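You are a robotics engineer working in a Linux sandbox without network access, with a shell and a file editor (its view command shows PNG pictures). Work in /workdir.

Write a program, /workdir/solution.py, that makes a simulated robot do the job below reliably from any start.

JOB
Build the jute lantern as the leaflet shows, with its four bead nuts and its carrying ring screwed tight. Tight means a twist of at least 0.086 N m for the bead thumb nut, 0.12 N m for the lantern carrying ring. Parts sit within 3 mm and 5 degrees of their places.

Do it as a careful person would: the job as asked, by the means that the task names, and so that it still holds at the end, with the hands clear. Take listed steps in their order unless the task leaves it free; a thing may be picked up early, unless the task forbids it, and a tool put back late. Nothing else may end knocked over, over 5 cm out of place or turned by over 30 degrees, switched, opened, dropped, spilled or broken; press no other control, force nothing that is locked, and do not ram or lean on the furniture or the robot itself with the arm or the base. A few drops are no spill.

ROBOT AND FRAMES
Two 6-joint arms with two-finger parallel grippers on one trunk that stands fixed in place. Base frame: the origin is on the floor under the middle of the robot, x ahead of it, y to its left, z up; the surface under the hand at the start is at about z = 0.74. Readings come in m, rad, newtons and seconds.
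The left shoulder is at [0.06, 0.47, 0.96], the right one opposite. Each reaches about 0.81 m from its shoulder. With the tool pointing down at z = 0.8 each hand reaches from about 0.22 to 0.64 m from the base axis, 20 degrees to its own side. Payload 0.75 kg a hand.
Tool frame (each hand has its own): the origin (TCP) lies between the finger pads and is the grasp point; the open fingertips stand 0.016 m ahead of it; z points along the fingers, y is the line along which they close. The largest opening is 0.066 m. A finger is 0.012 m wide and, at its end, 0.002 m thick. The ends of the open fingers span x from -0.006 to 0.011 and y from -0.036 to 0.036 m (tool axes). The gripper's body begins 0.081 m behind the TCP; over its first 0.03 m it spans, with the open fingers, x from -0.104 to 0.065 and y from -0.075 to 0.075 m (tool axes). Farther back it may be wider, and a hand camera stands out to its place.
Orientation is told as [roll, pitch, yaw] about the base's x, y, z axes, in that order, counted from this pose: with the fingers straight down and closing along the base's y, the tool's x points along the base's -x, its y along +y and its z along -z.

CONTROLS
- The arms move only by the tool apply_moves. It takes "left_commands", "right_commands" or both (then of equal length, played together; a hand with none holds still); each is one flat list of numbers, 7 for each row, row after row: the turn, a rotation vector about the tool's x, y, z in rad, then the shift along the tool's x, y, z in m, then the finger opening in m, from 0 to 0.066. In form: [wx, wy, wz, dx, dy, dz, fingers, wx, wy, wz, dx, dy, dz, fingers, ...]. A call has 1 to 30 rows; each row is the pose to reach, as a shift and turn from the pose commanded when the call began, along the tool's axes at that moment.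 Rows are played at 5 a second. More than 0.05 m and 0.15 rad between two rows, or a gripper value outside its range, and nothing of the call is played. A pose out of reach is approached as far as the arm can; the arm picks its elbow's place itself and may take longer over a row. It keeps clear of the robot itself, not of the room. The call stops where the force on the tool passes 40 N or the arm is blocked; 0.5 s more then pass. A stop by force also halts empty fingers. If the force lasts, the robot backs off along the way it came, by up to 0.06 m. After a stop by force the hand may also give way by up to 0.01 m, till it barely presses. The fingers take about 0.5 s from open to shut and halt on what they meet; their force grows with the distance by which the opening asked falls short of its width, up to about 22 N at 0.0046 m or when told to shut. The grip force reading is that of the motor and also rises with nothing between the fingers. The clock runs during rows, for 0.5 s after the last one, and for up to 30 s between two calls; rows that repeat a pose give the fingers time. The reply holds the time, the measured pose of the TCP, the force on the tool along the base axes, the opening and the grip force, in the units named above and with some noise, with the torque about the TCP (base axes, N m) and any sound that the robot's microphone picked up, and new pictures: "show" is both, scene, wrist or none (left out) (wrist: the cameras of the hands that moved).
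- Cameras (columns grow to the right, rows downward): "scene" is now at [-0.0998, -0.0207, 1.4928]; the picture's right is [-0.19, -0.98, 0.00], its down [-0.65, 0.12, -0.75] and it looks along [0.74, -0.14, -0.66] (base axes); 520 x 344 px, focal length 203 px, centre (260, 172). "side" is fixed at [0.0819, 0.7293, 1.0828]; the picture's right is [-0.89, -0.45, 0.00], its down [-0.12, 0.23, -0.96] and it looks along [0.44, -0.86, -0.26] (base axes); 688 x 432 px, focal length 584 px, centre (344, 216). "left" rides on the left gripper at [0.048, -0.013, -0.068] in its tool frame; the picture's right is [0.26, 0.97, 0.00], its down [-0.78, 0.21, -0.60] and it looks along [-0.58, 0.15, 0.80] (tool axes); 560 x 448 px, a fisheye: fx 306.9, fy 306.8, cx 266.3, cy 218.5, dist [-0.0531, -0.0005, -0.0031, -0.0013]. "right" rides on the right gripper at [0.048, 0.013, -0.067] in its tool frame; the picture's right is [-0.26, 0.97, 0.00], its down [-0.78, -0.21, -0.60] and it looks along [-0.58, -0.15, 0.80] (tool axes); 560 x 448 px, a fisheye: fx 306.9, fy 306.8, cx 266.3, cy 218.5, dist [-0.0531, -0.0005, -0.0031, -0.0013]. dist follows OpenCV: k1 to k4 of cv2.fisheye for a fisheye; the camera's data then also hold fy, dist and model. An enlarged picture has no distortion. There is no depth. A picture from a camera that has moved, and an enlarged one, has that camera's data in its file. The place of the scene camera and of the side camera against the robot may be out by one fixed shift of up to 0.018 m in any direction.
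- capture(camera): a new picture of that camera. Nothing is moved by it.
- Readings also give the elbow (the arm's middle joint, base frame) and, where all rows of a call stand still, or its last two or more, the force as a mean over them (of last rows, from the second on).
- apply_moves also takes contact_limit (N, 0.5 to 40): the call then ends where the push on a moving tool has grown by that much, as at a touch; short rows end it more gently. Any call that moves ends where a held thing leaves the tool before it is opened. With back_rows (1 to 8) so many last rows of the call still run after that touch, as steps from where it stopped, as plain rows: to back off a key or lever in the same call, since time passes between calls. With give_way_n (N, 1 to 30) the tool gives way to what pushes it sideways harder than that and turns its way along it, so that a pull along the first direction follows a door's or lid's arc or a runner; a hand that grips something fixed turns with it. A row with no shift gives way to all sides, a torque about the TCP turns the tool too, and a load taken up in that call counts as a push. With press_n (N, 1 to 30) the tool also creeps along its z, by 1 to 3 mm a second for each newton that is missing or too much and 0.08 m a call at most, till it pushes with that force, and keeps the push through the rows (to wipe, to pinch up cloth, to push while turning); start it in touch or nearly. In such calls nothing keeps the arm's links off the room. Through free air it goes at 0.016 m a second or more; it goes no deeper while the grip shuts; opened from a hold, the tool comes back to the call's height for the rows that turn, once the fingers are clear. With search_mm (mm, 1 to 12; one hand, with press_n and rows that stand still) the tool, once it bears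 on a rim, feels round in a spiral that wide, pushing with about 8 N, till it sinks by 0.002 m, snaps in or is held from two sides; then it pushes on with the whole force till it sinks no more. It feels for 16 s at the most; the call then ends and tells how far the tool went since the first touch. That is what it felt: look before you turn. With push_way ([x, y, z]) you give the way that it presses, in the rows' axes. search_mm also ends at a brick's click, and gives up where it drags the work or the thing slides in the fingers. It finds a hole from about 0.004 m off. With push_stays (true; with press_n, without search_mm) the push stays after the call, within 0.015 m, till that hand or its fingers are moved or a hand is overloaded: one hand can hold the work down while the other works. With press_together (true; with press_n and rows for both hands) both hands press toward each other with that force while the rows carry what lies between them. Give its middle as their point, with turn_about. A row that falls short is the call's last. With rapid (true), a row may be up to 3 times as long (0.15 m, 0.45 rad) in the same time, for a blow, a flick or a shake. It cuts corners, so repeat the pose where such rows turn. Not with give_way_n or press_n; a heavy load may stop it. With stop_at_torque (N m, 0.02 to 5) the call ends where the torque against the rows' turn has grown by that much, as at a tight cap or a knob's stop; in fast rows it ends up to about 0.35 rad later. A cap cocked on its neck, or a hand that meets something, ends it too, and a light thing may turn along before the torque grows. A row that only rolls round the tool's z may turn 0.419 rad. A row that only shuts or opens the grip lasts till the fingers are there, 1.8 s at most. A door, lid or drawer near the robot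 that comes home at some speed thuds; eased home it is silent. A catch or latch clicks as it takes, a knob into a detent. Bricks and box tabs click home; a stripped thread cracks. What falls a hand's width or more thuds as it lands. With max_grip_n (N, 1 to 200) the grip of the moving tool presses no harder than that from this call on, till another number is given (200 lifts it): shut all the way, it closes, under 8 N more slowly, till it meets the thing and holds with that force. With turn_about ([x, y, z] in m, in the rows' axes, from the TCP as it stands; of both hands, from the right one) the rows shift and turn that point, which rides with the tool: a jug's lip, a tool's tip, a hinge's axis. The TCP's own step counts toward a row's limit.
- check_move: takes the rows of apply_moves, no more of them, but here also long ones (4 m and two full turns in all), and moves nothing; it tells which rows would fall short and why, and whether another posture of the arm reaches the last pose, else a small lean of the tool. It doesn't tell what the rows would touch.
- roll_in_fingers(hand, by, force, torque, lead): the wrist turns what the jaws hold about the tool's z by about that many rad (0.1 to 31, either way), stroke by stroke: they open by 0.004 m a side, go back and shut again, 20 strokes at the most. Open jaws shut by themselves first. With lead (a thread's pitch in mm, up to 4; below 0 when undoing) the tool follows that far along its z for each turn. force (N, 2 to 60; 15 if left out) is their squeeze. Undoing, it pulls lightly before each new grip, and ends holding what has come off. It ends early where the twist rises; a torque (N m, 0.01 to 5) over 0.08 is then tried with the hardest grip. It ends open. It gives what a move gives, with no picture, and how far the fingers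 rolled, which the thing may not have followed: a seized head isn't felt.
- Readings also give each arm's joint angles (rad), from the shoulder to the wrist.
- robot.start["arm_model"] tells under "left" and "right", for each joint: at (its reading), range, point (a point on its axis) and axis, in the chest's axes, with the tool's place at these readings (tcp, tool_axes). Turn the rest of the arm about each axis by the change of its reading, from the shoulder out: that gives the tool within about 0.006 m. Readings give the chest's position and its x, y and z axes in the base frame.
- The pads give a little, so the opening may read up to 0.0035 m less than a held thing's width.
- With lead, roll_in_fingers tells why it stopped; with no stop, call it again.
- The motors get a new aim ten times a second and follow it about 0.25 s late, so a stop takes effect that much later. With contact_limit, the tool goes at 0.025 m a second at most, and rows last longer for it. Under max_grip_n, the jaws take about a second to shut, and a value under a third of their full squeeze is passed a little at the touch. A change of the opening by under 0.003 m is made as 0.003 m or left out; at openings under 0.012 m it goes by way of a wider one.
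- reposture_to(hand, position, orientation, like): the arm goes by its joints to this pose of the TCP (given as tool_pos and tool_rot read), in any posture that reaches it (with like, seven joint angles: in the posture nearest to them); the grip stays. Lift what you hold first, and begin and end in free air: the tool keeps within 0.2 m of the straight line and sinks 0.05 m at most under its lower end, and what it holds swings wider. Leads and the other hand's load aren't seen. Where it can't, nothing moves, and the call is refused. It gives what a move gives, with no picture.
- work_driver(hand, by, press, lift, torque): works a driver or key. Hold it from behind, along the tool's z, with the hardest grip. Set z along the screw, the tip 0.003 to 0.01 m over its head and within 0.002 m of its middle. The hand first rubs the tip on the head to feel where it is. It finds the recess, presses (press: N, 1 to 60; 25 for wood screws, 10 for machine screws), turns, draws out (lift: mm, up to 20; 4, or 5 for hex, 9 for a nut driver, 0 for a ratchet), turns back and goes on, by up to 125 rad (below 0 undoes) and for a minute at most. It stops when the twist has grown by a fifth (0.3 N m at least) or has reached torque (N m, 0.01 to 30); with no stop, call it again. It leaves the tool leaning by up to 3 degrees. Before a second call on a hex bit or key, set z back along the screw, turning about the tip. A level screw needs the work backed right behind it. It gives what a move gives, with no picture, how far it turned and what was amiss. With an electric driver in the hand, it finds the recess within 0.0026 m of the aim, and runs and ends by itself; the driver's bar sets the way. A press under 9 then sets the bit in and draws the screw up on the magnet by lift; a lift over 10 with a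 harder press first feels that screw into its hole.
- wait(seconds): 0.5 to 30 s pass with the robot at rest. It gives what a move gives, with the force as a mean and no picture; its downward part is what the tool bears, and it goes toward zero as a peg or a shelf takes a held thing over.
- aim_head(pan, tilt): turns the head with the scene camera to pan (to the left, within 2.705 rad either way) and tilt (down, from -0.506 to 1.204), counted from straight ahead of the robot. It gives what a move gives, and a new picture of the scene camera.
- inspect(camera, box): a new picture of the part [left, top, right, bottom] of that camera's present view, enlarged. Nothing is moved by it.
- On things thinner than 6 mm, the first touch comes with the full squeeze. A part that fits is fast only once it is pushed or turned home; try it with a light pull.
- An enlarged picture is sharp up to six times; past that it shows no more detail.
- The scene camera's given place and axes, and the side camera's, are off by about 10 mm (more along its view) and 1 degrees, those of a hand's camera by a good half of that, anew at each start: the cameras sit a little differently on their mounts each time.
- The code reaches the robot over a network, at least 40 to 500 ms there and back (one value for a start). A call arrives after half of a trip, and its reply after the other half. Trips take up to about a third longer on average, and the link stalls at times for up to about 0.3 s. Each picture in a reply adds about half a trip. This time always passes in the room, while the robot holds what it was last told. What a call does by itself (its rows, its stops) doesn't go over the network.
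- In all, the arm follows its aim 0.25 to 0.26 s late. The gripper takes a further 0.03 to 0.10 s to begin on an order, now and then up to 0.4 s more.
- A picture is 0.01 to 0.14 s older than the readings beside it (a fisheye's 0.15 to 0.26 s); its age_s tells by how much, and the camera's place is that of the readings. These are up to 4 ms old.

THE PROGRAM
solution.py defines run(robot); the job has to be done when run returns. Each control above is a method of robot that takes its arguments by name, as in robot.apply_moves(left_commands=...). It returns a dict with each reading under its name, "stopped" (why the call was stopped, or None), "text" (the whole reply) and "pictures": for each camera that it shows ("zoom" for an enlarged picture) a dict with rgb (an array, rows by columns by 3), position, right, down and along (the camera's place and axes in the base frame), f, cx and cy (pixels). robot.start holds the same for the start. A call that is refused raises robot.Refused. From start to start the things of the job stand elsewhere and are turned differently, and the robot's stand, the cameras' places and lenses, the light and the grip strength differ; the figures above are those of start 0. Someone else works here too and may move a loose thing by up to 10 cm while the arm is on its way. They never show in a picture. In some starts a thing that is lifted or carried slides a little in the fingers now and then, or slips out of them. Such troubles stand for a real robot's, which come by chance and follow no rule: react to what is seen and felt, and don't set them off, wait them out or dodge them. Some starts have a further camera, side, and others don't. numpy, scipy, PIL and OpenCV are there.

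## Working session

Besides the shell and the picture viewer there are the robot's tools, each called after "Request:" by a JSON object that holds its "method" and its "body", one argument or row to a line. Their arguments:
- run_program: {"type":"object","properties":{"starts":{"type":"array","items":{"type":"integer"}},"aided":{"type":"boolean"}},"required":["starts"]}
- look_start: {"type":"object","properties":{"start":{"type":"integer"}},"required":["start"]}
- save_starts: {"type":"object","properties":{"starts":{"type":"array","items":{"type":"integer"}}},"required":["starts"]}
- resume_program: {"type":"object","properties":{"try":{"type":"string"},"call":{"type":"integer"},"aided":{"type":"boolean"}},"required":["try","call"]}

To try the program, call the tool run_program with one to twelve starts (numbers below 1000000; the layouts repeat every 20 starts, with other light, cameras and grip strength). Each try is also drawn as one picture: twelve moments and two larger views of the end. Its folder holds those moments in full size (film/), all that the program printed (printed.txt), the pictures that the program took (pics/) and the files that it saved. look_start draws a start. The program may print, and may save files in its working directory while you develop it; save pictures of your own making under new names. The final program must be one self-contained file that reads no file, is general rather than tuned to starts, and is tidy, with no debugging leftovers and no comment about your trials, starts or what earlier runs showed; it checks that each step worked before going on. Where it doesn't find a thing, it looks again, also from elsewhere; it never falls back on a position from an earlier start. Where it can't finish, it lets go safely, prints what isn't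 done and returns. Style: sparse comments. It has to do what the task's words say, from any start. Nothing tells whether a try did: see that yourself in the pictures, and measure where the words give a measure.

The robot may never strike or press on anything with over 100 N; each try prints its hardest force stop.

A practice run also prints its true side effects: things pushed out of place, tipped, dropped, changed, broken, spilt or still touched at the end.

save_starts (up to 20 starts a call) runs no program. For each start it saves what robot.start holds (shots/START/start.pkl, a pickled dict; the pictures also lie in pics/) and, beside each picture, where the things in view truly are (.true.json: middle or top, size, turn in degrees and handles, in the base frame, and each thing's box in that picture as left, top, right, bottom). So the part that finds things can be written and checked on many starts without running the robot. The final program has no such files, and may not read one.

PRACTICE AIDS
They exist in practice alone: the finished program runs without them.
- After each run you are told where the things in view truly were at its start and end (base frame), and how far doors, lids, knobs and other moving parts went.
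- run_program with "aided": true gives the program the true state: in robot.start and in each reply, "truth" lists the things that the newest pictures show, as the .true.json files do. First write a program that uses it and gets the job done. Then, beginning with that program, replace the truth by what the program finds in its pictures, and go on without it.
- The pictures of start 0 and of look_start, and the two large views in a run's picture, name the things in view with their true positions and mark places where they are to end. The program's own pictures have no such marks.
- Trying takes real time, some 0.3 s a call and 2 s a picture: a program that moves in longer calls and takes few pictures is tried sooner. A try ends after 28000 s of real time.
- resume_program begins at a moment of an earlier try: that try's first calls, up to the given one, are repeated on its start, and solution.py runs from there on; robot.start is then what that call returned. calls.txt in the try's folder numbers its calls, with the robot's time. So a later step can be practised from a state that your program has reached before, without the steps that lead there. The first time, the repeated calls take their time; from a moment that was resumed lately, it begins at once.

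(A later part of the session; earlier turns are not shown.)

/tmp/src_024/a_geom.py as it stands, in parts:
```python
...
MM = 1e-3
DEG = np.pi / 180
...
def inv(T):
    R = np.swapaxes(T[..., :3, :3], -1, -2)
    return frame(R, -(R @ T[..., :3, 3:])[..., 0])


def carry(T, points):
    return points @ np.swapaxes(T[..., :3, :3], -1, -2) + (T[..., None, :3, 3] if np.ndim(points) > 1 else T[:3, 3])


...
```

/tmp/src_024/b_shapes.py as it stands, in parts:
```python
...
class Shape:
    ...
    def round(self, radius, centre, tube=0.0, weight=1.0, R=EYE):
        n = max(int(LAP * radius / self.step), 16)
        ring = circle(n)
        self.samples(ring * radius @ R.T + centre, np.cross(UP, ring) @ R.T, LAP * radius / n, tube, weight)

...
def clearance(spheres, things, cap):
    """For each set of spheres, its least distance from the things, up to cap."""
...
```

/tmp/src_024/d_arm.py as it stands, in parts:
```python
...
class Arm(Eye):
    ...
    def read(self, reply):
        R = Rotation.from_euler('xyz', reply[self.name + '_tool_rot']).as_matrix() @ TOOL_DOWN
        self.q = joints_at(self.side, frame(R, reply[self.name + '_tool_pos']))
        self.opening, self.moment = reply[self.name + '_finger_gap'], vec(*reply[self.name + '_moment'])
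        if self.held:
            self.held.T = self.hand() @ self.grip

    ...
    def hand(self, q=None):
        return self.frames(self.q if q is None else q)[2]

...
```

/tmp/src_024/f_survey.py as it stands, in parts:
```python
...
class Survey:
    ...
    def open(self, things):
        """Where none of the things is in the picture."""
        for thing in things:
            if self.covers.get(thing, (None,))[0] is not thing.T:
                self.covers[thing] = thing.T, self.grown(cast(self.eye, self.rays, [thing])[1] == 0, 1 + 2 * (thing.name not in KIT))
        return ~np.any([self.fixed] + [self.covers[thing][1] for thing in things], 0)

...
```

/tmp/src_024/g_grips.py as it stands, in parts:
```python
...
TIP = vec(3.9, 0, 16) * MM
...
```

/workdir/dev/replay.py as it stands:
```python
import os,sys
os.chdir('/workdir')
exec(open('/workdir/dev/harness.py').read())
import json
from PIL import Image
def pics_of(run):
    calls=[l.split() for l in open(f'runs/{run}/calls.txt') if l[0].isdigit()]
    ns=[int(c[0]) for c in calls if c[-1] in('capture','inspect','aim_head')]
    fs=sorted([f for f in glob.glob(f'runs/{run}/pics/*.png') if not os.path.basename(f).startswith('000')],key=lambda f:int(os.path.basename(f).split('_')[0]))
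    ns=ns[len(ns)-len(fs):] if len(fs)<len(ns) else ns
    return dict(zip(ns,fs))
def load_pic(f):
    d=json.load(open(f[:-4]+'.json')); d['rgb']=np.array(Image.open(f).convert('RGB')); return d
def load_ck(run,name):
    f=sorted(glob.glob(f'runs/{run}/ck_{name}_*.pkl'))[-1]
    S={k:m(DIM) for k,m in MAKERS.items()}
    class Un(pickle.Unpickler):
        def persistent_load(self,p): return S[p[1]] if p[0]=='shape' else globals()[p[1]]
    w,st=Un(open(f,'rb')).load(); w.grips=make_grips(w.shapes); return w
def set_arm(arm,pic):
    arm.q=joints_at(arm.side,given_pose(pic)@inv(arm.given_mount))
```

```bash
cd /workdir && sed -n '/STEP 0 /,$p' runs/024_start141/log.txt | grep -v "look[0-9]" | cut -c1-170 | head -130
```

```text
[72 114s] STEP 0 socket
[78 122s] GONE socket [-76.38 280.22  -0.46] 1.00 0.98
[79 122s] FOUND socket 0.83 0.51 1.00 p[-76.46 280.14  -0.7 ] lean[-0.64  0.03] yaw-0.0
[79 122s] EXAMINED socket p[-76.52 280.12  -0.47] lean[-0.61  0.07] yaw-0.1
[79 122s] PLAN socket 4.17 pick left
[82 133s]     socket 0.81/388 p[-76.89 280.16  -0.18] lean[-0.59 -0.23] yaw18.0 d [ 0.3   0.02  0.03 -0.37  0.04  0.29]
[89 144s] grip socket 48.40 50.00 [-0.12 -0.39 -0.28 -1.86  0.28  2.07]
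[90 146s] STOPPED stopped in row 6 (left hand): the held thing left the tool; the commanded pose is now the measured one
[91 147s] TROUBLE Stopped('the left arm was stopped in row 6 (left hand): the held thing left the tool; the commanded pose is now the measured one')
[99 160s] FOUND socket 0.80 0.54 1.00 p[-76.23 279.77  -0.44] lean[-0.22  0.02] yaw0.0
[103 169s] GONE socket [-76.23 279.77  -0.44] 1.00 0.97
[104 169s] FOUND socket 0.84 0.63 1.00 p[-76.41 279.55  -0.68] lean[-0.59  0.02] yaw-0.1
[104 169s] EXAMINED socket p[-76.54 279.58  -0.41] lean[-0.41  0.02] yaw-0.1
[104 169s] PLAN socket 4.17 pick left
[107 180s]     socket 0.80/388 p[-76.83 279.62  -0.1 ] lean[-0.7  -0.09] yaw11.9 d [ 0.11 -0.29  0.   -0.29  0.04  0.31]
[114 191s] grip socket 47.30 50.00 [-0.11 -0.07 -0.13 -0.53 -0.04  0.63]
[117 194s]     socket 0.77/400 p[-77.1  279.56  38.38] lean[-0.81 -0.07] yaw11.9 d [ 0.18 -0.04 -0.   -0.48  0.2   0.  ]
[117 194s] PLAN socket 4.11 set_down left
[122 206s]     socket 0.80/408 p[-156.18   57.63   21.1 ] lean[-0.25  0.57] yaw-78.0 d [-0.15  0.08 -0.   -0.17 -0.41 -0.16]
[130 218s]     socket 0.83/372 p[-159.02   58.68   -0.42] lean[-0.2   0.32] yaw-78.0 d [-0.32 -0.2   0.01  0.98 -1.32 -0.42]
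[130 218s] PLAN socket 2.85 pick right
[136 242s]     socket 0.77/324 p[-159.86   59.52    0.24] lean[-0.57 -0.6 ] yaw78.1 d [ 0.92 -0.37  0.05 -0.84  0.85  0.66]
[144 255s] grip socket 5.00 6.00 [ 0.09  0.    0.09 -0.25 -2.43 -1.07]
[147 258s]     socket 0.78/242 p[-159.46   58.21   38.48] lean[-1.81 -1.37] yaw78.3 d [ 0.48 -1.26 -0.01 -1.08 -2.8   0.77]
[147 258s] PLAN socket 5.20 insert right
[156 280s]     socket 0.78/480 p[ 2.54  0.11 26.64] lean[-2.57 -2.68] yaw60.0 d [ 1.68 -0.69  0.02  1.01  0.24 -0.04]
[156 280s] insert socket h 14.54 due inf misses 0 [ 1.41 -0.42  0.08  2.42  0.27] [-0.11  0.18  0.03]
[167 292s]     socket 0.79/476 p[ 4.58  4.99 25.18] lean[-3.3  -2.25] yaw60.1 d [ 0.   -0.11 -0.   -0.01 -0.01  0.02]
[167 292s] insert socket h 13.02 due 4.00 misses 0 [ 0.95 -1.16  0.17  4.54  5.22] [-0.1   0.16  0.04]
[180 307s]     socket 0.84/340 p[-0.58 -0.05 13.76] lean[-1.65 -0.88] yaw60.8 d [-0.26  0.32  0.   -0.43 -0.32 -0.26]
[180 307s] insert socket h 1.70 due 12.46 misses 1 [-0.41  0.5   0.84 -0.52  0.38] [-0.07  0.18  0.04]
[186 312s]     socket 0.82/386 p[ 2.96  3.32 17.41] lean[-3.88 -3.6 ] yaw60.0 d [ 2.31 -1.29  0.04  2.46  3.71  0.41]
[186 312s] insert socket h 5.29 due 1.30 misses 0 [ 2.33 -1.73  0.1   3.04  3.73] [-0.03  0.05 -0.04]
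[187 316s] TROUBLE Trouble('the right arm does not reach that far')
[189 319s] PLAN socket 5.64 set_down right
[196 343s]     socket 0.74/242 p[-130.32    1.94   13.73] lean[-1.21 -1.55] yaw72.2 d [ 1.42 -1.05 -0.03  0.59  0.94 -0.46]
[203 354s]     socket 0.82/332 p[-127.82    1.85    0.04] lean[-0.58 -0.22] yaw72.0 d [ 0.22 -0.58  0.    2.18  1.85  0.04]
[203 354s] PLAN socket 3.62 pick right
[206 362s]     socket 0.75/344 p[-127.4     1.99   -0.3 ] lean[-0.8  -0.22] yaw60.0 d [ 0.   -0.22 -0.01  0.42  0.14 -0.35]
[213 373s] grip socket 4.50 6.00 [-0.22  0.25  0.37 -0.03 -1.17 -0.39]
[216 376s]     socket 0.79/239 p[-126.75    1.62   38.77] lean[-2.86 -0.16] yaw60.2 d [-0.22 -2.11 -0.02 -1.03 -0.83  1.38]
[216 376s] PLAN socket 4.81 insert right
[226 407s]     socket 0.77/445 p[ 5.27  3.41 32.34] lean[-6.47 -5.22] yaw59.6 d [ 6.21 -3.71  0.13  1.04  1.26  0.1 ]
[226 407s] insert socket h 20.26 due inf misses 0 [ 6.51 -4.34 -0.32  4.87  3.48] [-0.11  0.2   0.02]
[226 407s] TROUBLE Trouble('the right arm does not reach that far')
[228 412s] PLAN socket 6.42 set_down right
[234 436s]     socket 0.73/232 p[-128.74    1.94   17.63] lean[-0.86 -1.19] yaw77.9 d [ 0.9  -0.63 -0.04 -0.15  0.11  0.11]
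[244 450s]     socket 0.83/315 p[-127.63    3.48    0.02] lean[-0.52 -0.43] yaw78.0 d [ 0.43 -0.52  0.    2.37  3.48  0.02]
[244 450s] PLAN socket 3.62 pick right
[247 460s]     socket 0.73/327 p[-127.12    3.65   -0.25] lean[-0.79 -0.26] yaw54.0 d [-0.17 -0.27 -0.03  0.51  0.16 -0.27]
[251 467s] grip socket 4.80 6.00 [ 0.51 -0.09 -0.14  0.31  1.81  0.11]
[254 470s]     socket 0.77/244 p[-126.98    5.87   37.91] lean[-2.72 -0.46] yaw53.6 d [-0.29 -1.93 -0.03  0.32  0.89  0.83]
[254 470s] PLAN socket 4.03 insert right
[264 501s]     socket 0.77/477 p[ 2.27  1.82 30.33] lean[-3.44  0.7 ] yaw59.5 d [ 0.95 -1.16  0.02  0.6   0.37  0.1 ]
[264 501s] insert socket h 18.22 due inf misses 0 [ 0.55 -1.31 -0.49  1.78  1.94] [-0.13  0.19  0.02]
[275 513s]     socket 0.79/477 p[ 4.45  3.49 21.05] lean[-3.13  1.06] yaw59.9 d [-0.91  0.16 -0.01 -0.15 -0.37  0.26]
[275 513s] insert socket h 8.87 due 4.00 misses 0 [ 0.16 -1.   -0.12  4.18  3.63] [ 0.02  0.09 -0.04]
[288 528s]     socket 0.83/327 p[ 0.53  0.88 12.78] lean[-1.58  0.91] yaw61.0 d [ 0.07  0.88 -0.   -0.68 -0.09 -0.48]
[288 528s] insert socket h 0.73 due 8.04 misses 1 [0.3  0.6  1.05 0.39 1.02] [-0.29  0.24  0.  ]
[296 536s] SLID [(0.57, 1), (0.78, 4), (0.78, 4), (0.77, 4)]
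[301 536s]     socket 0.53/569 p[ 1.67  1.22 14.79] lean[-5.83 -6.23] yaw61.6 d [ 0.83  1.04  0.45 -0.35 -0.34 -1.54]
[301 536s] PLACED socket 0.53 1.00 2.72 8.55
[301 536s] TROUBLE Trouble('the socket does not sit in its place')
[307 565s] SLID [(0.51, 1), (0.54, 3)]
[308 565s]     socket 0.50/42 p[ 1.12  0.69 14.93] lean[-5.94 -6.46] yaw61.6 d [ 0.04  0.04  0.02  0.03 -0.07  0.27]
[308 565s] PLACED socket 0.50 0.08 2.93 8.81
[312 581s]     socket 0.84/232 p[ 4.62  3.94 16.2 ] lean[-7.09 -6.41] yaw60.7 d [ 0.06 -1.06 -1.    3.5   3.25  1.27]
[320 594s] grip socket 0.00 6.00 [ 0.98 -0.68  0.02  3.88  3.59  6.46]
[320 594s] TROUBLE Trouble('the grip missed the socket')
[327 612s] SLID [(0.61, -1), (0.54, 3), (0.53, 4)]
[328 612s]     socket 0.62/40 p[ 1.43  1.28 11.65] lean[-6.97 -6.32] yaw60.7 d [-0.33  0.04 -0.08  0.04  0.28  0.34]
[328 612s] PLACED socket 0.62 0.61 -0.35 9.45
[332 628s]     socket 0.58/252 p[ 3.55  1.98 13.11] lean[-5.4  -4.56] yaw60.4 d [-1.74  1.61 -0.3   2.11  0.7   1.46]
[332 628s] TROUBLE Trouble('the right arm does not reach that far')
```

```bash
cd /workdir && grep "^\[\(156\|167\|180\|186\|226\|264\|275\|288\|296\|301\) .*look" runs/024_start141/log.txt | cut -c1-220; for s in 142 162 140; do echo $s; sed -n '/STEP 0 /,/STEP 2 /p' runs/024_start$s/log.txt | grep "insert\|PLAN\|TROUBLE\|PLACED\|grip" | cut -c1-150; done
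```

```text
[156 280s] look26 q=0.78 r[-0.03 -0.05  0.    1.    0.02  0.04] l[-0.07 -0.02  0.02 -0.02  0.56 -0.27] s[ 0.01  0.    0.   -0.1  -0.13 -0.08] base [-0.06  0.12 -0.16] 0.3s
[167 292s] look27 q=0.79 r[-0.    0.01 -0.01 -0.06  0.   -0.  ] l[-0.01  0.   -0.01  0.03  0.05 -0.04] s[ 0.   -0.    0.   -0.09 -0.07 -0.03] base [-0.05  0.03 -0.22] 0.3s
[180 307s] look28 q=0.77 r[ 0.   -0.   -0.01 -0.08 -0.07 -0.15] l[-0.01  0.01 -0.01  0.    0.02 -0.05] s[ 0.   -0.01  0.   -0.13 -0.14 -0.07] base [-0.04 -0.06 -0.43] 0.3s
[186 312s] look29 q=0.77 r[-0.   -0.   -0.01 -0.16 -0.22  0.06] l[-0.02  0.   -0.01  0.03  0.03 -0.03] s[ 0.01 -0.01  0.   -0.11 -0.17 -0.06] base [-0.06 -0.08 -0.4 ] 0.3s
[226 407s] look35 q=0.74 r[-0.01 -0.   -0.    0.24 -0.08 -0.17] l[-0.01  0.03  0.01  0.03 -0.11  0.08] s[ 0.    0.    0.   -0.02 -0.03  0.02] base [ 0.09  0.39 -0.06] 0.2s
[264 501s] look41 q=0.77 r[-0.   -0.01  0.    0.24 -0.02  0.09] l[ 0.02 -0.03  0.03  0.17  0.15 -0.1 ] s[-0.    0.   -0.   -0.02 -0.04  0.03] base [ 0.06  0.48 -0.11] 0.3s
[275 513s] look42 q=0.78 r[-0.01 -0.01 -0.    0.01 -0.13  0.11] l[ 0.01  0.01  0.   -0.03 -0.03  0.03] s[ 0.    0.    0.   -0.06 -0.06  0.  ] base [ 0.05  0.25 -0.13] 0.3s
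[288 528s] look43 q=0.76 r[ 0.01  0.01 -0.   -0.13  0.11 -0.12] l[-0.01  0.01 -0.02 -0.12 -0.03  0.08] s[ 0.   -0.    0.   -0.1  -0.13 -0.03] base [-0.05  0.13 -0.14] 0.3s
[296 536s] look44 q=0.78 r[ 0.01 -0.    0.01 -0.03  0.06  0.11] l[ 0.01 -0.01 -0.01 -0.03 -0.08 -0.07] s[-0.   -0.   -0.   -0.1   0.04 -0.04] base [-0.04  0.84  0.59] 0.2s
[301 536s] look45 q=0.79 r[0.01 0.   0.   0.03 0.05 0.04] l[-0.   -0.01 -0.01  0.04 -0.01 -0.06] s[-0.   -0.01 -0.   -0.07  0.05 -0.03] base [-0.04  0.86  0.64] 0.3s
142
[77 95s] PLAN socket 4.14 pick left
[87 114s] grip socket 48.90 50.00 [ 0.25  0.16  0.17  0.98 -1.2   0.28]
[90 117s] PLAN socket 4.09 set_down left
[102 137s] PLAN socket 2.77 pick right
[113 167s] grip socket 5.10 6.00 [ 0.33 -0.11  0.1  -0.3  -0.3  -0.61]
[116 170s] PLAN socket 3.35 insert right
[126 196s] insert socket h 22.22 due inf misses 0 [ 0.29  0.53 -0.13  2.66  3.03] [-0.08  0.2   0.01]
[133 201s] insert socket h 0.02 due 4.00 misses 0 [-0.11  0.02 -0.    0.51  0.09] [-0.17  0.18  0.02]
[141 207s] PLACED socket 0.83 0.78 0.16 0.06
[152 235s] PLAN candle 3.26 pick right
[158 252s] grip candle 37.20 38.00 [ 0.02 -0.33 -0.24  0.43  0.91 -0.55]
[160 255s] PLAN candle 4.21 insert right
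[169 276s] insert candle h 24.65 due inf misses 0 [ 0.85 -1.92 -0.44 -1.53 -1.94] [-0.06  0.19  0.03]
[180 285s] insert candle h 4.36 due 12.50 misses 0 [-0.8   0.95  0.07 -1.31 -0.93] [-0.03  0.14  0.  ]
[193 291s] PLACED candle 0.79 1.35 0.53 0.78
162
[78 106s] PLAN socket 4.12 pick left
[86 125s] grip socket 48.40 50.00 [-0.01 -0.06 -0.07 -0.88 -0.6  -0.93]
[89 128s] PLAN socket 4.10 set_down left
[101 149s] PLAN socket 2.75 pick right
[113 181s] grip socket 4.30 6.00 [ 0.18 -0.06 -0.4   1.31  0.52  1.41]
[116 184s] PLAN socket 5.55 set_down right
[127 199s] PLAN socket 2.76 pick right
[133 211s] grip socket 5.10 6.00 [ 0.02 -0.1  -0.07 -0.55  0.22 -0.12]
[136 213s] PLAN socket 5.52 insert right
[145 239s] insert socket h 19.54 due inf misses 0 [-0.11  0.7   0.01 -0.26  1.35] [-0.07  0.15  0.02]
[156 248s] insert socket h 1.00 due 4.00 misses 0 [-0.47  0.39 -0.07  0.55  0.29] [-0.23  0.19  0.  ]
[164 255s] PLACED socket 0.83 0.79 0.17 0.14
[174 284s] PLAN candle 3.26 pick right
[181 303s] grip candle 37.40 38.00 [-0.16  0.1   0.03 -2.14  0.54 -2.83]
[183 306s] PLAN candle 4.88 set_down right
[194 330s] PLAN candle 3.26 pick right
[200 343s] grip candle 37.10 38.00 [ 0.25 -0.21 -0.01  1.75  0.75  0.79]
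[202 346s] PLAN candle 2.82 insert right
[211 367s] insert candle h 27.04 due inf misses 0 [ 0.59  0.22  0.28 -1.15 -0.35] [-0.16  0.1   0.03]
[222 377s] insert candle h 1.52 due 12.50 misses 0 [-0.88  1.05  0.2  -1.16 -1.31] [-0.09  0.09  0.01]
[230 384s] PLACED candle 0.78 1.94 0.51 0.78
140
[80 98s] PLAN socket 3.38 pick left
[90 118s] grip socket 48.80 50.00 [ 0.15  0.06 -0.28 -0.51 -0.47 -0.49]
[93 121s] PLAN socket 3.33 set_down left
[105 143s] PLAN socket 2.05 pick right
[111 168s] TROUBLE Trouble('the socket is not where it was')
[123 187s] PLAN socket 2.13 pick right
[130 210s] grip socket 49.20 50.00 [-0.21 -0.06  0.13  0.61 -0.47 -0.88]
[133 213s] PLAN socket 2.22 insert right
[143 245s] insert socket h 12.00 due inf misses 0 [-0.14  0.68  0.03 -1.64 -1.81] [-0.13  0.23 -0.08]
[154 254s] insert socket h 6.26 due 4.00 misses 0 [-5.99 -1.72 -0.45  1.49 -0.4 ] [-0.19  0.19 -0.04]
[167 266s] insert socket h 17.02 due 6.68 misses 1 [ 0.8  -0.96  0.51  1.17  6.  ] [-1.29  0.96 -0.35]
[180 278s] insert socket h 18.35 due 15.26 misses 2 [ 0.25 -0.3  -0.67  1.28 -0.88] [-0.21  0.71  0.18]
[193 289s] insert socket h 17.95 due 16.35 misses 3 [ 0.18 -0.18  0.43  1.05  0.79] [-0.51  0.75  0.12]
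[206 301s] insert socket h 18.41 due 15.95 misses 4 [ 0.37 -0.25  1.08  0.15  0.25] [-0.26  0.56  0.23]
[219 312s] insert socket h 18.27 due 16.41 misses 5 [ 0.29 -0.29 -0.92  2.31 -0.3 ] [-0.41  0.64  0.09]
[232 323s] insert socket h 17.76 due 16.27 misses 6 [ 0.29 -0.27  0.1   0.93  1.63] [-0.28  0.2  -0.03]
[241 330s] insert socket h 17.92 due 15.76 misses 7 [ 0.08  0.    1.1  -0.41 -0.37] [-0.54  0.53  0.01]
[254 342s] insert socket h 17.21 due 15.92 misses 8 [ 0.33 -0.27 -0.93  2.    2.37] [-0.35  0.32 -0.07]
[263 348s] insert socket h 18.12 due 15.21 misses 9 [ 0.51 -0.38 -0.08  1.09  1.93] [-0.31  0.24  0.02]
[273 357s] insert socket h 18.66 due 16.12 misses 10 [ 0.45 -0.56  0.94  2.32  0.95] [ 0.06 -0.08 -0.06]
[283 365s] insert socket h 16.90 due 16.67 misses 11 [-0.12  0.01 -0.85  0.15  0.81] [-0.21  0.18 -0.05]
[294 374s] insert socket h 17.75 due 14.90 misses 12 [ 0.13 -0.13  0.04 -0.31 -0.1 ] [-0.25  0.41  0.05]
[307 386s] insert socket h 18.00 due 15.75 misses 13 [0.21 0.01 1.05 0.66 0.32] [-0.41  0.42  0.03]
[320 397s] insert socket h 17.14 due 16.00 misses 14 [ 0.12 -0.21 -0.97  0.28  1.29] [-0.36  0.58  0.  ]
[321 400s] TROUBLE Trouble('the socket does not go in')
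[323 401s] PLAN socket 2.64 insert right
[332 421s] insert socket h 19.77 due inf misses 0 [-0.02  0.03  0.11 -0.59  0.19] [ 0.22 -0.11  0.03]
[342 429s] insert socket h 1.08 due 4.00 misses 0 [ 0.54 -0.02 -0.08  0.35  0.41] [-0.14  0.19 -0.01]
[350 435s] PLACED socket 0.83 0.24 0.07 0.23
[360 462s] PLAN candle 0.71 pick right
[371 482s] grip candle 36.30 38.00 [ 0.1  -0.   -0.01  1.06  0.62  0.25]
[373 484s] PLAN candle 0.65 insert right
[382 506s] insert candle h 21.70 due inf misses 0 [-0.97  0.17  0.22 -2.69 -3.02] [ 0.13 -0.2  -0.01]
[393 515s] insert candle h 7.65 due 12.50 misses 0 [-1.32  0.34 -0.01 -1.18 -1.84] [-0.13  0.15  0.01]
[399 519s] insert candle h 0.39 due 1.30 misses 0 [-0.08  0.13 -0.04  0.24 -0.58] [-0.25  0.12  0.  ]
[407 526s] PLACED candle 0.72 0.73 0.61 0.75
```

View /workdir/runs/024_start141/looks/027.jpg

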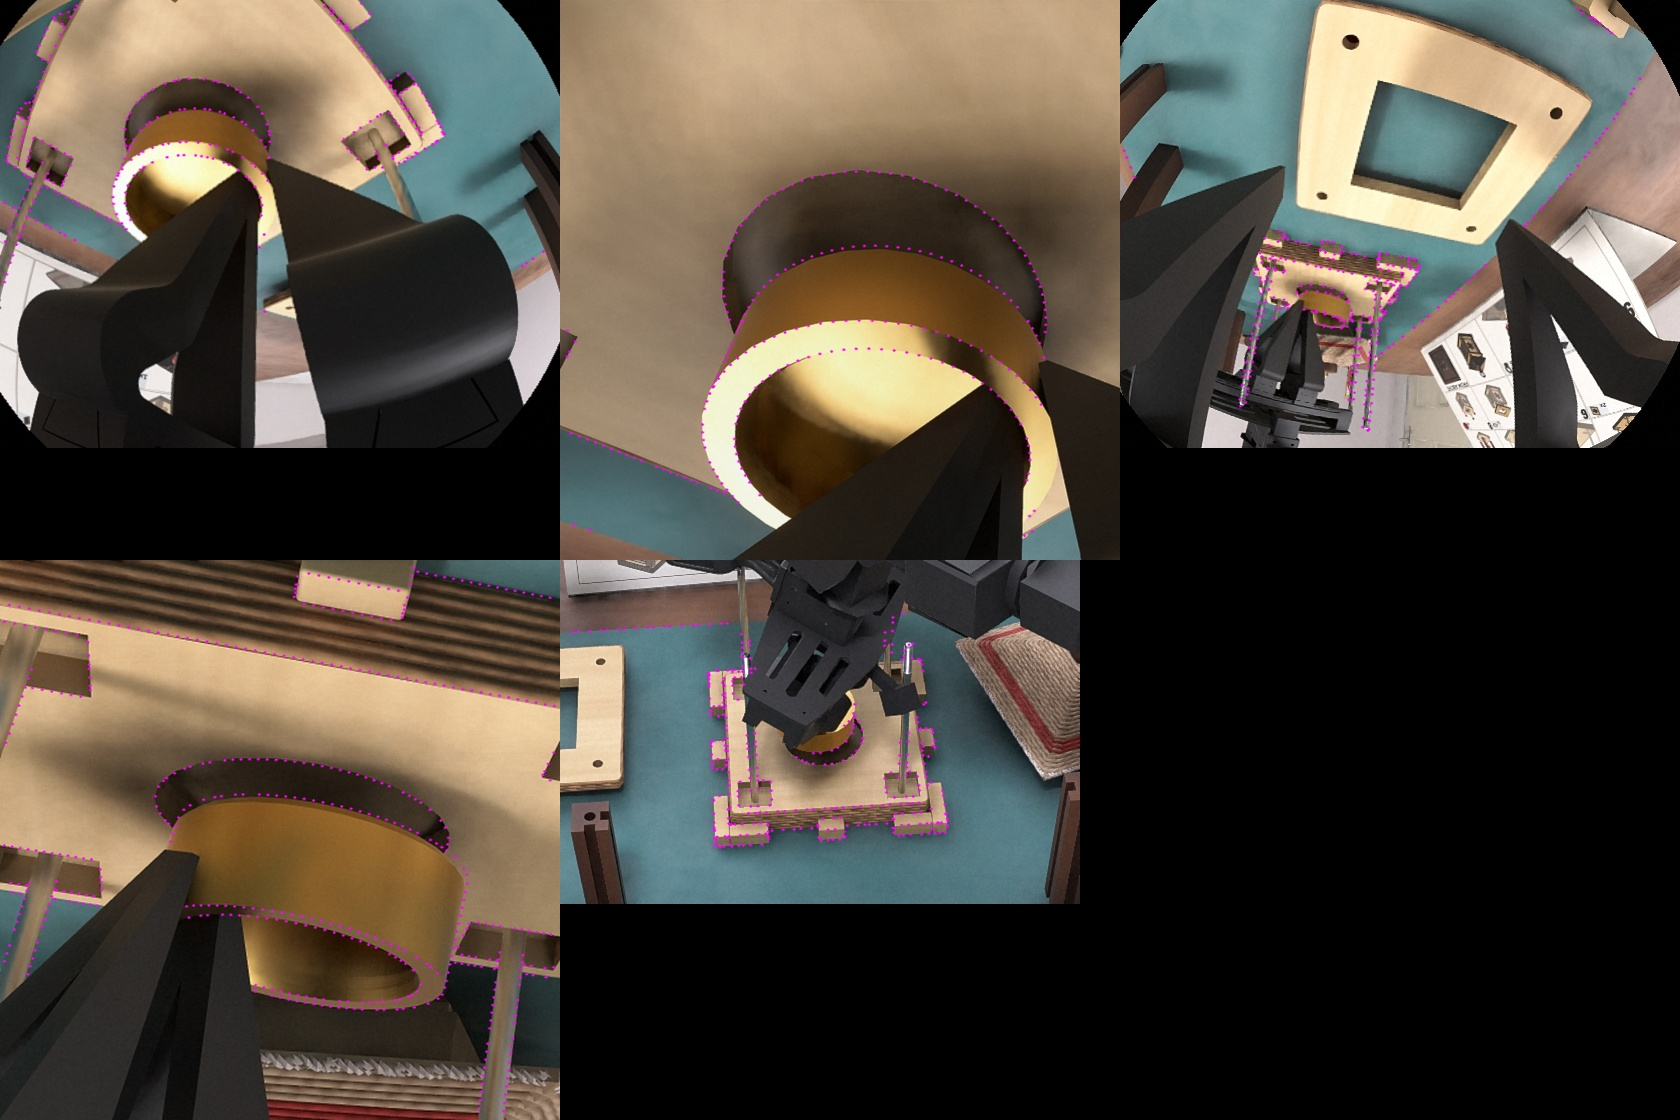

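```bash
cd /workdir && grep "^\[\(133\|143\|154\|167\|180\|332\|342\) " runs/024_start140/log.txt | cut -c1-220
```

```text
[133 213s] look25 q=0.72 r[-0.01  0.03  0.01 -0.1  -0.05  0.17] base [-0.08  0.15 -0.13] 0.1s
[133 213s]     socket 0.81/381 p[-107.25  -51.65   40.62] lean[ 0.38 -0.2 ] yaw138.0 d [-0.15 -0.05 -0.   -0.07 -0.13  0.16]
[133 213s] PLAN socket 2.22 insert right
[143 245s] look26 q=0.73 r[ 0.1   0.04 -0.01 -0.04 -0.77 -0.2 ] l[-0.03 -0.02  0.    0.17 -0.16  0.13] s[-0.   -0.01 -0.   -0.15  0.08 -0.09] base [-0.02  0.13 -0.07] 0.2s
[143 245s]     socket 0.78/543 p[-1.51 -1.88 24.03] lean[0.69 0.13] yaw-84.0 d [ 0.25  0.14  0.02 -0.08 -0.56 -0.53]
[143 245s] insert socket h 12.00 due inf misses 0 [-0.14  0.68  0.03 -1.64 -1.81] [-0.13  0.23 -0.08]
[154 254s] look27 q=0.71 r[ 0.04  0.01 -0.01  0.11  0.05  0.14] l[-0.02  0.    0.01 -0.03  0.09  0.07] s[-0.   -0.01 -0.   -0.17  0.07 -0.1 ] base [ 0.01  0.08 -0.1 ] 0.2s
[154 254s]     socket 0.82/458 p[ 1.58 -0.51 18.3 ] lean[-1.67  5.98] yaw-84.4 d [-6.15 -1.37 -0.48  0.27 -0.92  0.5 ]
[154 254s] insert socket h 6.26 due 4.00 misses 0 [-5.99 -1.72 -0.45  1.49 -0.4 ] [-0.19  0.19 -0.04]
[167 266s] look28 q=0.72 r[-0.03  0.01 -0.01  0.08  0.06 -0.16] l[-0.02  0.01 -0.   -0.05  0.    0.02] s[-0.   -0.01 -0.   -0.14  0.08 -0.05] base [ 0.3  -0.07 -0.56] 0.2s
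[167 266s]     socket 0.79/569 p[ 1.1   5.44 29.04] lean[-0.94 -0.81] yaw-83.2 d [-0.48 -0.07 -0.04  0.12 -0.23 -0.44]
[167 266s] insert socket h 17.02 due 6.68 misses 1 [ 0.8  -0.96  0.51  1.17  6.  ] [-1.29  0.96 -0.35]
[180 278s] look29 q=0.73 r[ 0.02  0.01 -0.   -0.03 -0.14  0.04] l[-0.01  0.   -0.   -0.02 -0.07  0.05] s[-0.   -0.01 -0.   -0.13  0.02 -0.06] base [ 0.28 -0.09 -0.49] 0.2s
[180 278s]     socket 0.79/553 p[ 1.19 -1.37 30.36] lean[-0.29 -0.25] yaw-84.4 d [ 0.12 -0.08  0.01 -0.13 -0.14  0.1 ]
[180 278s] insert socket h 18.35 due 15.26 misses 2 [ 0.25 -0.3  -0.67  1.28 -0.88] [-0.21  0.71  0.18]
[332 421s] look43 q=0.78 r[ 0.    0.   -0.01 -0.03 -0.03 -0.14] l[ 0.06  0.02 -0.   -0.09 -0.02 -0.1 ] s[-0.   -0.   -0.   -0.05 -0.01 -0.02] base [ 0.43 -0.07 -0.3 ] 0.3s
[332 421s]     socket 0.79/563 p[-0.66 -0.11 31.79] lean[2.18 1.3 ] yaw-89.5 d [-0.04  0.04 -0.   -0.05 -0.11 -0.45]
[332 421s] insert socket h 19.77 due inf misses 0 [-0.02  0.03  0.11 -0.59  0.19] [ 0.22 -0.11  0.03]
[342 429s] look44 q=0.77 r[ 0.   -0.   -0.    0.06 -0.01  0.06] l[ 0.   -0.   -0.01  0.02 -0.06 -0.02] s[ 0.   -0.    0.   -0.03 -0.02  0.01] base [ 0.44 -0.11 -0.29] 0.2s
[342 429s]     socket 0.83/473 p[ 0.23  0.12 13.11] lean[2.13 0.73] yaw-89.6 d [ 0.34 -0.03  0.01  0.09  0.2   0.3 ]
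[342 429s] insert socket h 1.08 due 4.00 misses 0 [ 0.54 -0.02 -0.08  0.35  0.41] [-0.14  0.19 -0.01]
```

View /workdir/runs/024_start140/looks/029.jpg

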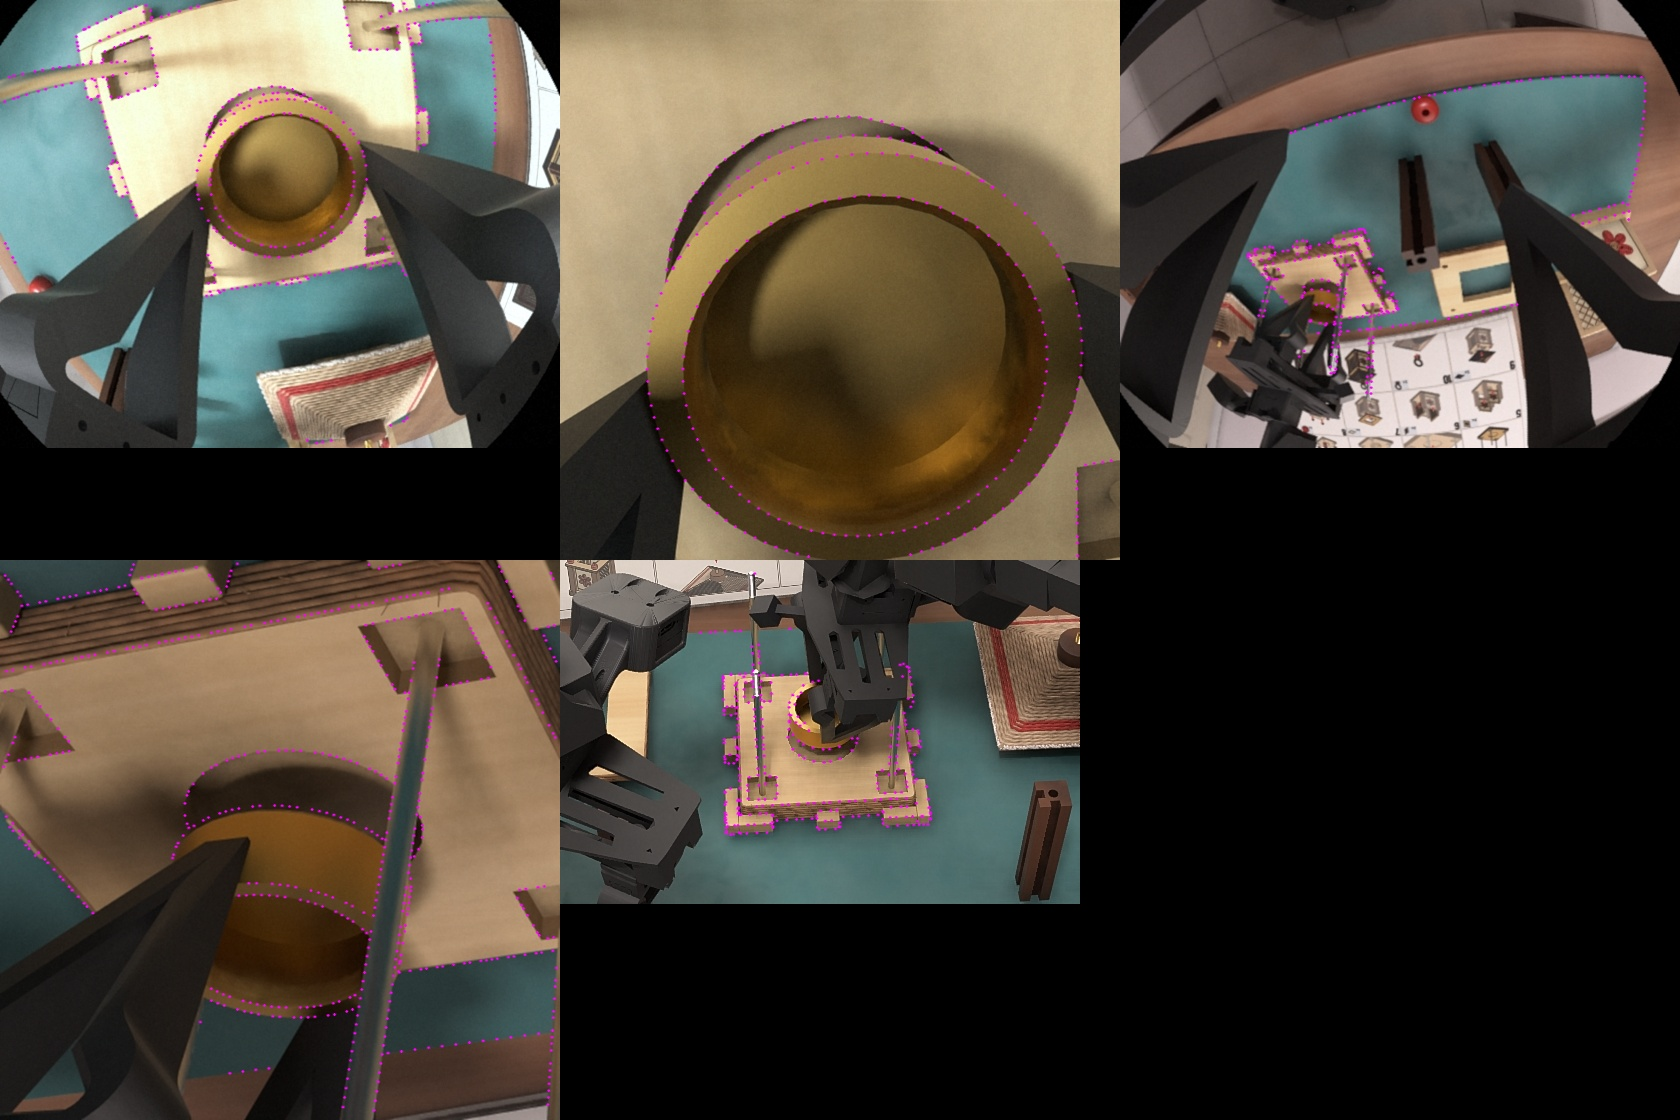

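```bash
cd /workdir && export OPENBLAS_NUM_THREADS=1; cat > /tmp/t4.py <<'EOF'
exec(open('/workdir/dev/replay.py').read())
for run,calls in (('024_start141',(156,167,180,186,226,264,275,288,296)),('024_start140',(143,154,167,180,241,342)),('024_start142',(126,133)),('024_start162',(145,156))):
    w=load_ck(run,'0'); F=pics_of(run); arm=w.arms[0]; print(run, (arm.errors[:6]*1e3).round())
    for c in calls:
        k=max(k for k in F if k<=c and F[k].endswith('right.png')); set_arm(arm,load_pic(F[k])); H=arm.hand()
        gap=.005 if '140' not in run else .049
        hull=arm.hull(arm.q[None],gap)[0]; cl=clearance(hull[:,None],[w.base],.02); i=cl.argmin()
        print(c,'q',arm.q.round(3),'tip',(carry(H,TIP)/MM).round(1),'tilt',round(np.arccos(-H[2,2])/DEG,1),'clear',round(cl[i]/MM,1),(carry(inv(H),hull[i,:3])/MM).round())
EOF
python3 - <<'EOF'
import re
s=open('/tmp/t4.py').read().replace("arm.q.round(3)","(arm.q*1e3).round()")
open('/tmp/t4.py','w').write(s)
EOF
python3 /tmp/t4.py
```

```text
024_start141 [ -4.   5.  -2.   4. -20.  34.]
156 q [ 708. 1159.  521.   96. 1216. -406.] tip [-15.8  11.1  35. ] tilt 16.1 clear -0.1 [ 43.   9. -86.]
167 q [ 717. 1211.  423.   80. 1259. -392.] tip [-14.2  16.2  33. ] tilt 16.0 clear 1.4 [ 43.   9. -94.]
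180 q [ 714. 1214.  448.   84. 1261. -407.] tip [-18.8  11.2  22.2] tilt 14.4 clear 1.5 [ 43.   9. -86.]
186 q [ 716. 1201.  470.   80. 1225. -393.] tip [-15.2  14.6  25.1] tilt 15.9 clear 1.6 [ 43.   9. -86.]
226 q [ 715. 1214.  392.   73. 1298. -386.] tip [-14.3  13.6  39.9] tilt 15.3 clear 0.8 [ 43.   9. -86.]
264 q [ 719. 1191.  441.   70. 1272. -374.] tip [-16.5  13.9  39.1] tilt 15.3 clear 2.9 [ 43.   9. -86.]
275 q [ 715. 1229.  397.   81. 1275. -385.] tip [-14.1  15.4  29.8] tilt 15.7 clear 1.0 [ 43.   9. -94.]
288 q [ 711. 1210.  460.   97. 1243. -413.] tip [-17.5  12.7  22. ] tilt 15.3 clear 0.4 [ 43.   9. -86.]
296 q [ 712. 1200.  343.   94. 1353. -398.] tip [-14.9  16.4  64.2] tilt 16.2 clear 1.0 [ 43.   9. -86.]
024_start140 [  4.   8.  -9.  32.   4. -86.]
143 q [ 787. 1188.  446.  -82. 1450. 2338.] tip [-2.1 -1.  33. ] tilt 4.6 clear 4.5 [-21. -47. -40.]
154 q [ 789. 1192.  460.  -92. 1415. 2344.] tip [ 0.6  1.4 26.8] tilt 5.7 clear 6.2 [  9. -26.  16.]
167 q [ 759. 1064.  685.   18. 1241. 2276.] tip [ 0.2  6.6 38.1] tilt 9.1 clear 0.9 [-16. -46. -91.]
180 q [ 750. 1054.  700.   17. 1252. 2290.] tip [ 0.8 -0.2 39.3] tilt 8.2 clear -3.4 [-16. -46. -91.]
241 q [ 750. 1069.  671.   26. 1277. 2257.] tip [-0.7  0.7 38.9] tilt 7.8 clear -4.2 [-16. -46. -91.]
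342 q [ 751. 1162.  538.   22. 1353. 2387.] tip [ 0.5  1.5 21.9] tilt 5.8 clear 2.5 [ -1. -26.  16.]
024_start142 [-12.  -1.   2. -10.  -8.  13.]
126 q [ 710. 1207.  396.  102. 1302. -366.] tip [-15.1  13.5  42.4] tilt 14.9 clear 0.1 [ 44.   9. -94.]
133 q [ 711. 1165.  556.  100. 1172. -380.] tip [-17.   10.7  20. ] tilt 15.4 clear 0.6 [ 9.  4. 16.]
024_start162 [-7.  3.  3. -9. -9. 10.]
145 q [ 706. 1124.  573.  126. 1187. -379.] tip [-18.2  12.4  40.1] tilt 16.4 clear 0.9 [ 36.   9. -94.]
156 q [ 706. 1120.  648.  123. 1098. -386.] tip [-17.3  11.2  21.3] tilt 17.2 clear -0.7 [  14.   -6. -117.]
```

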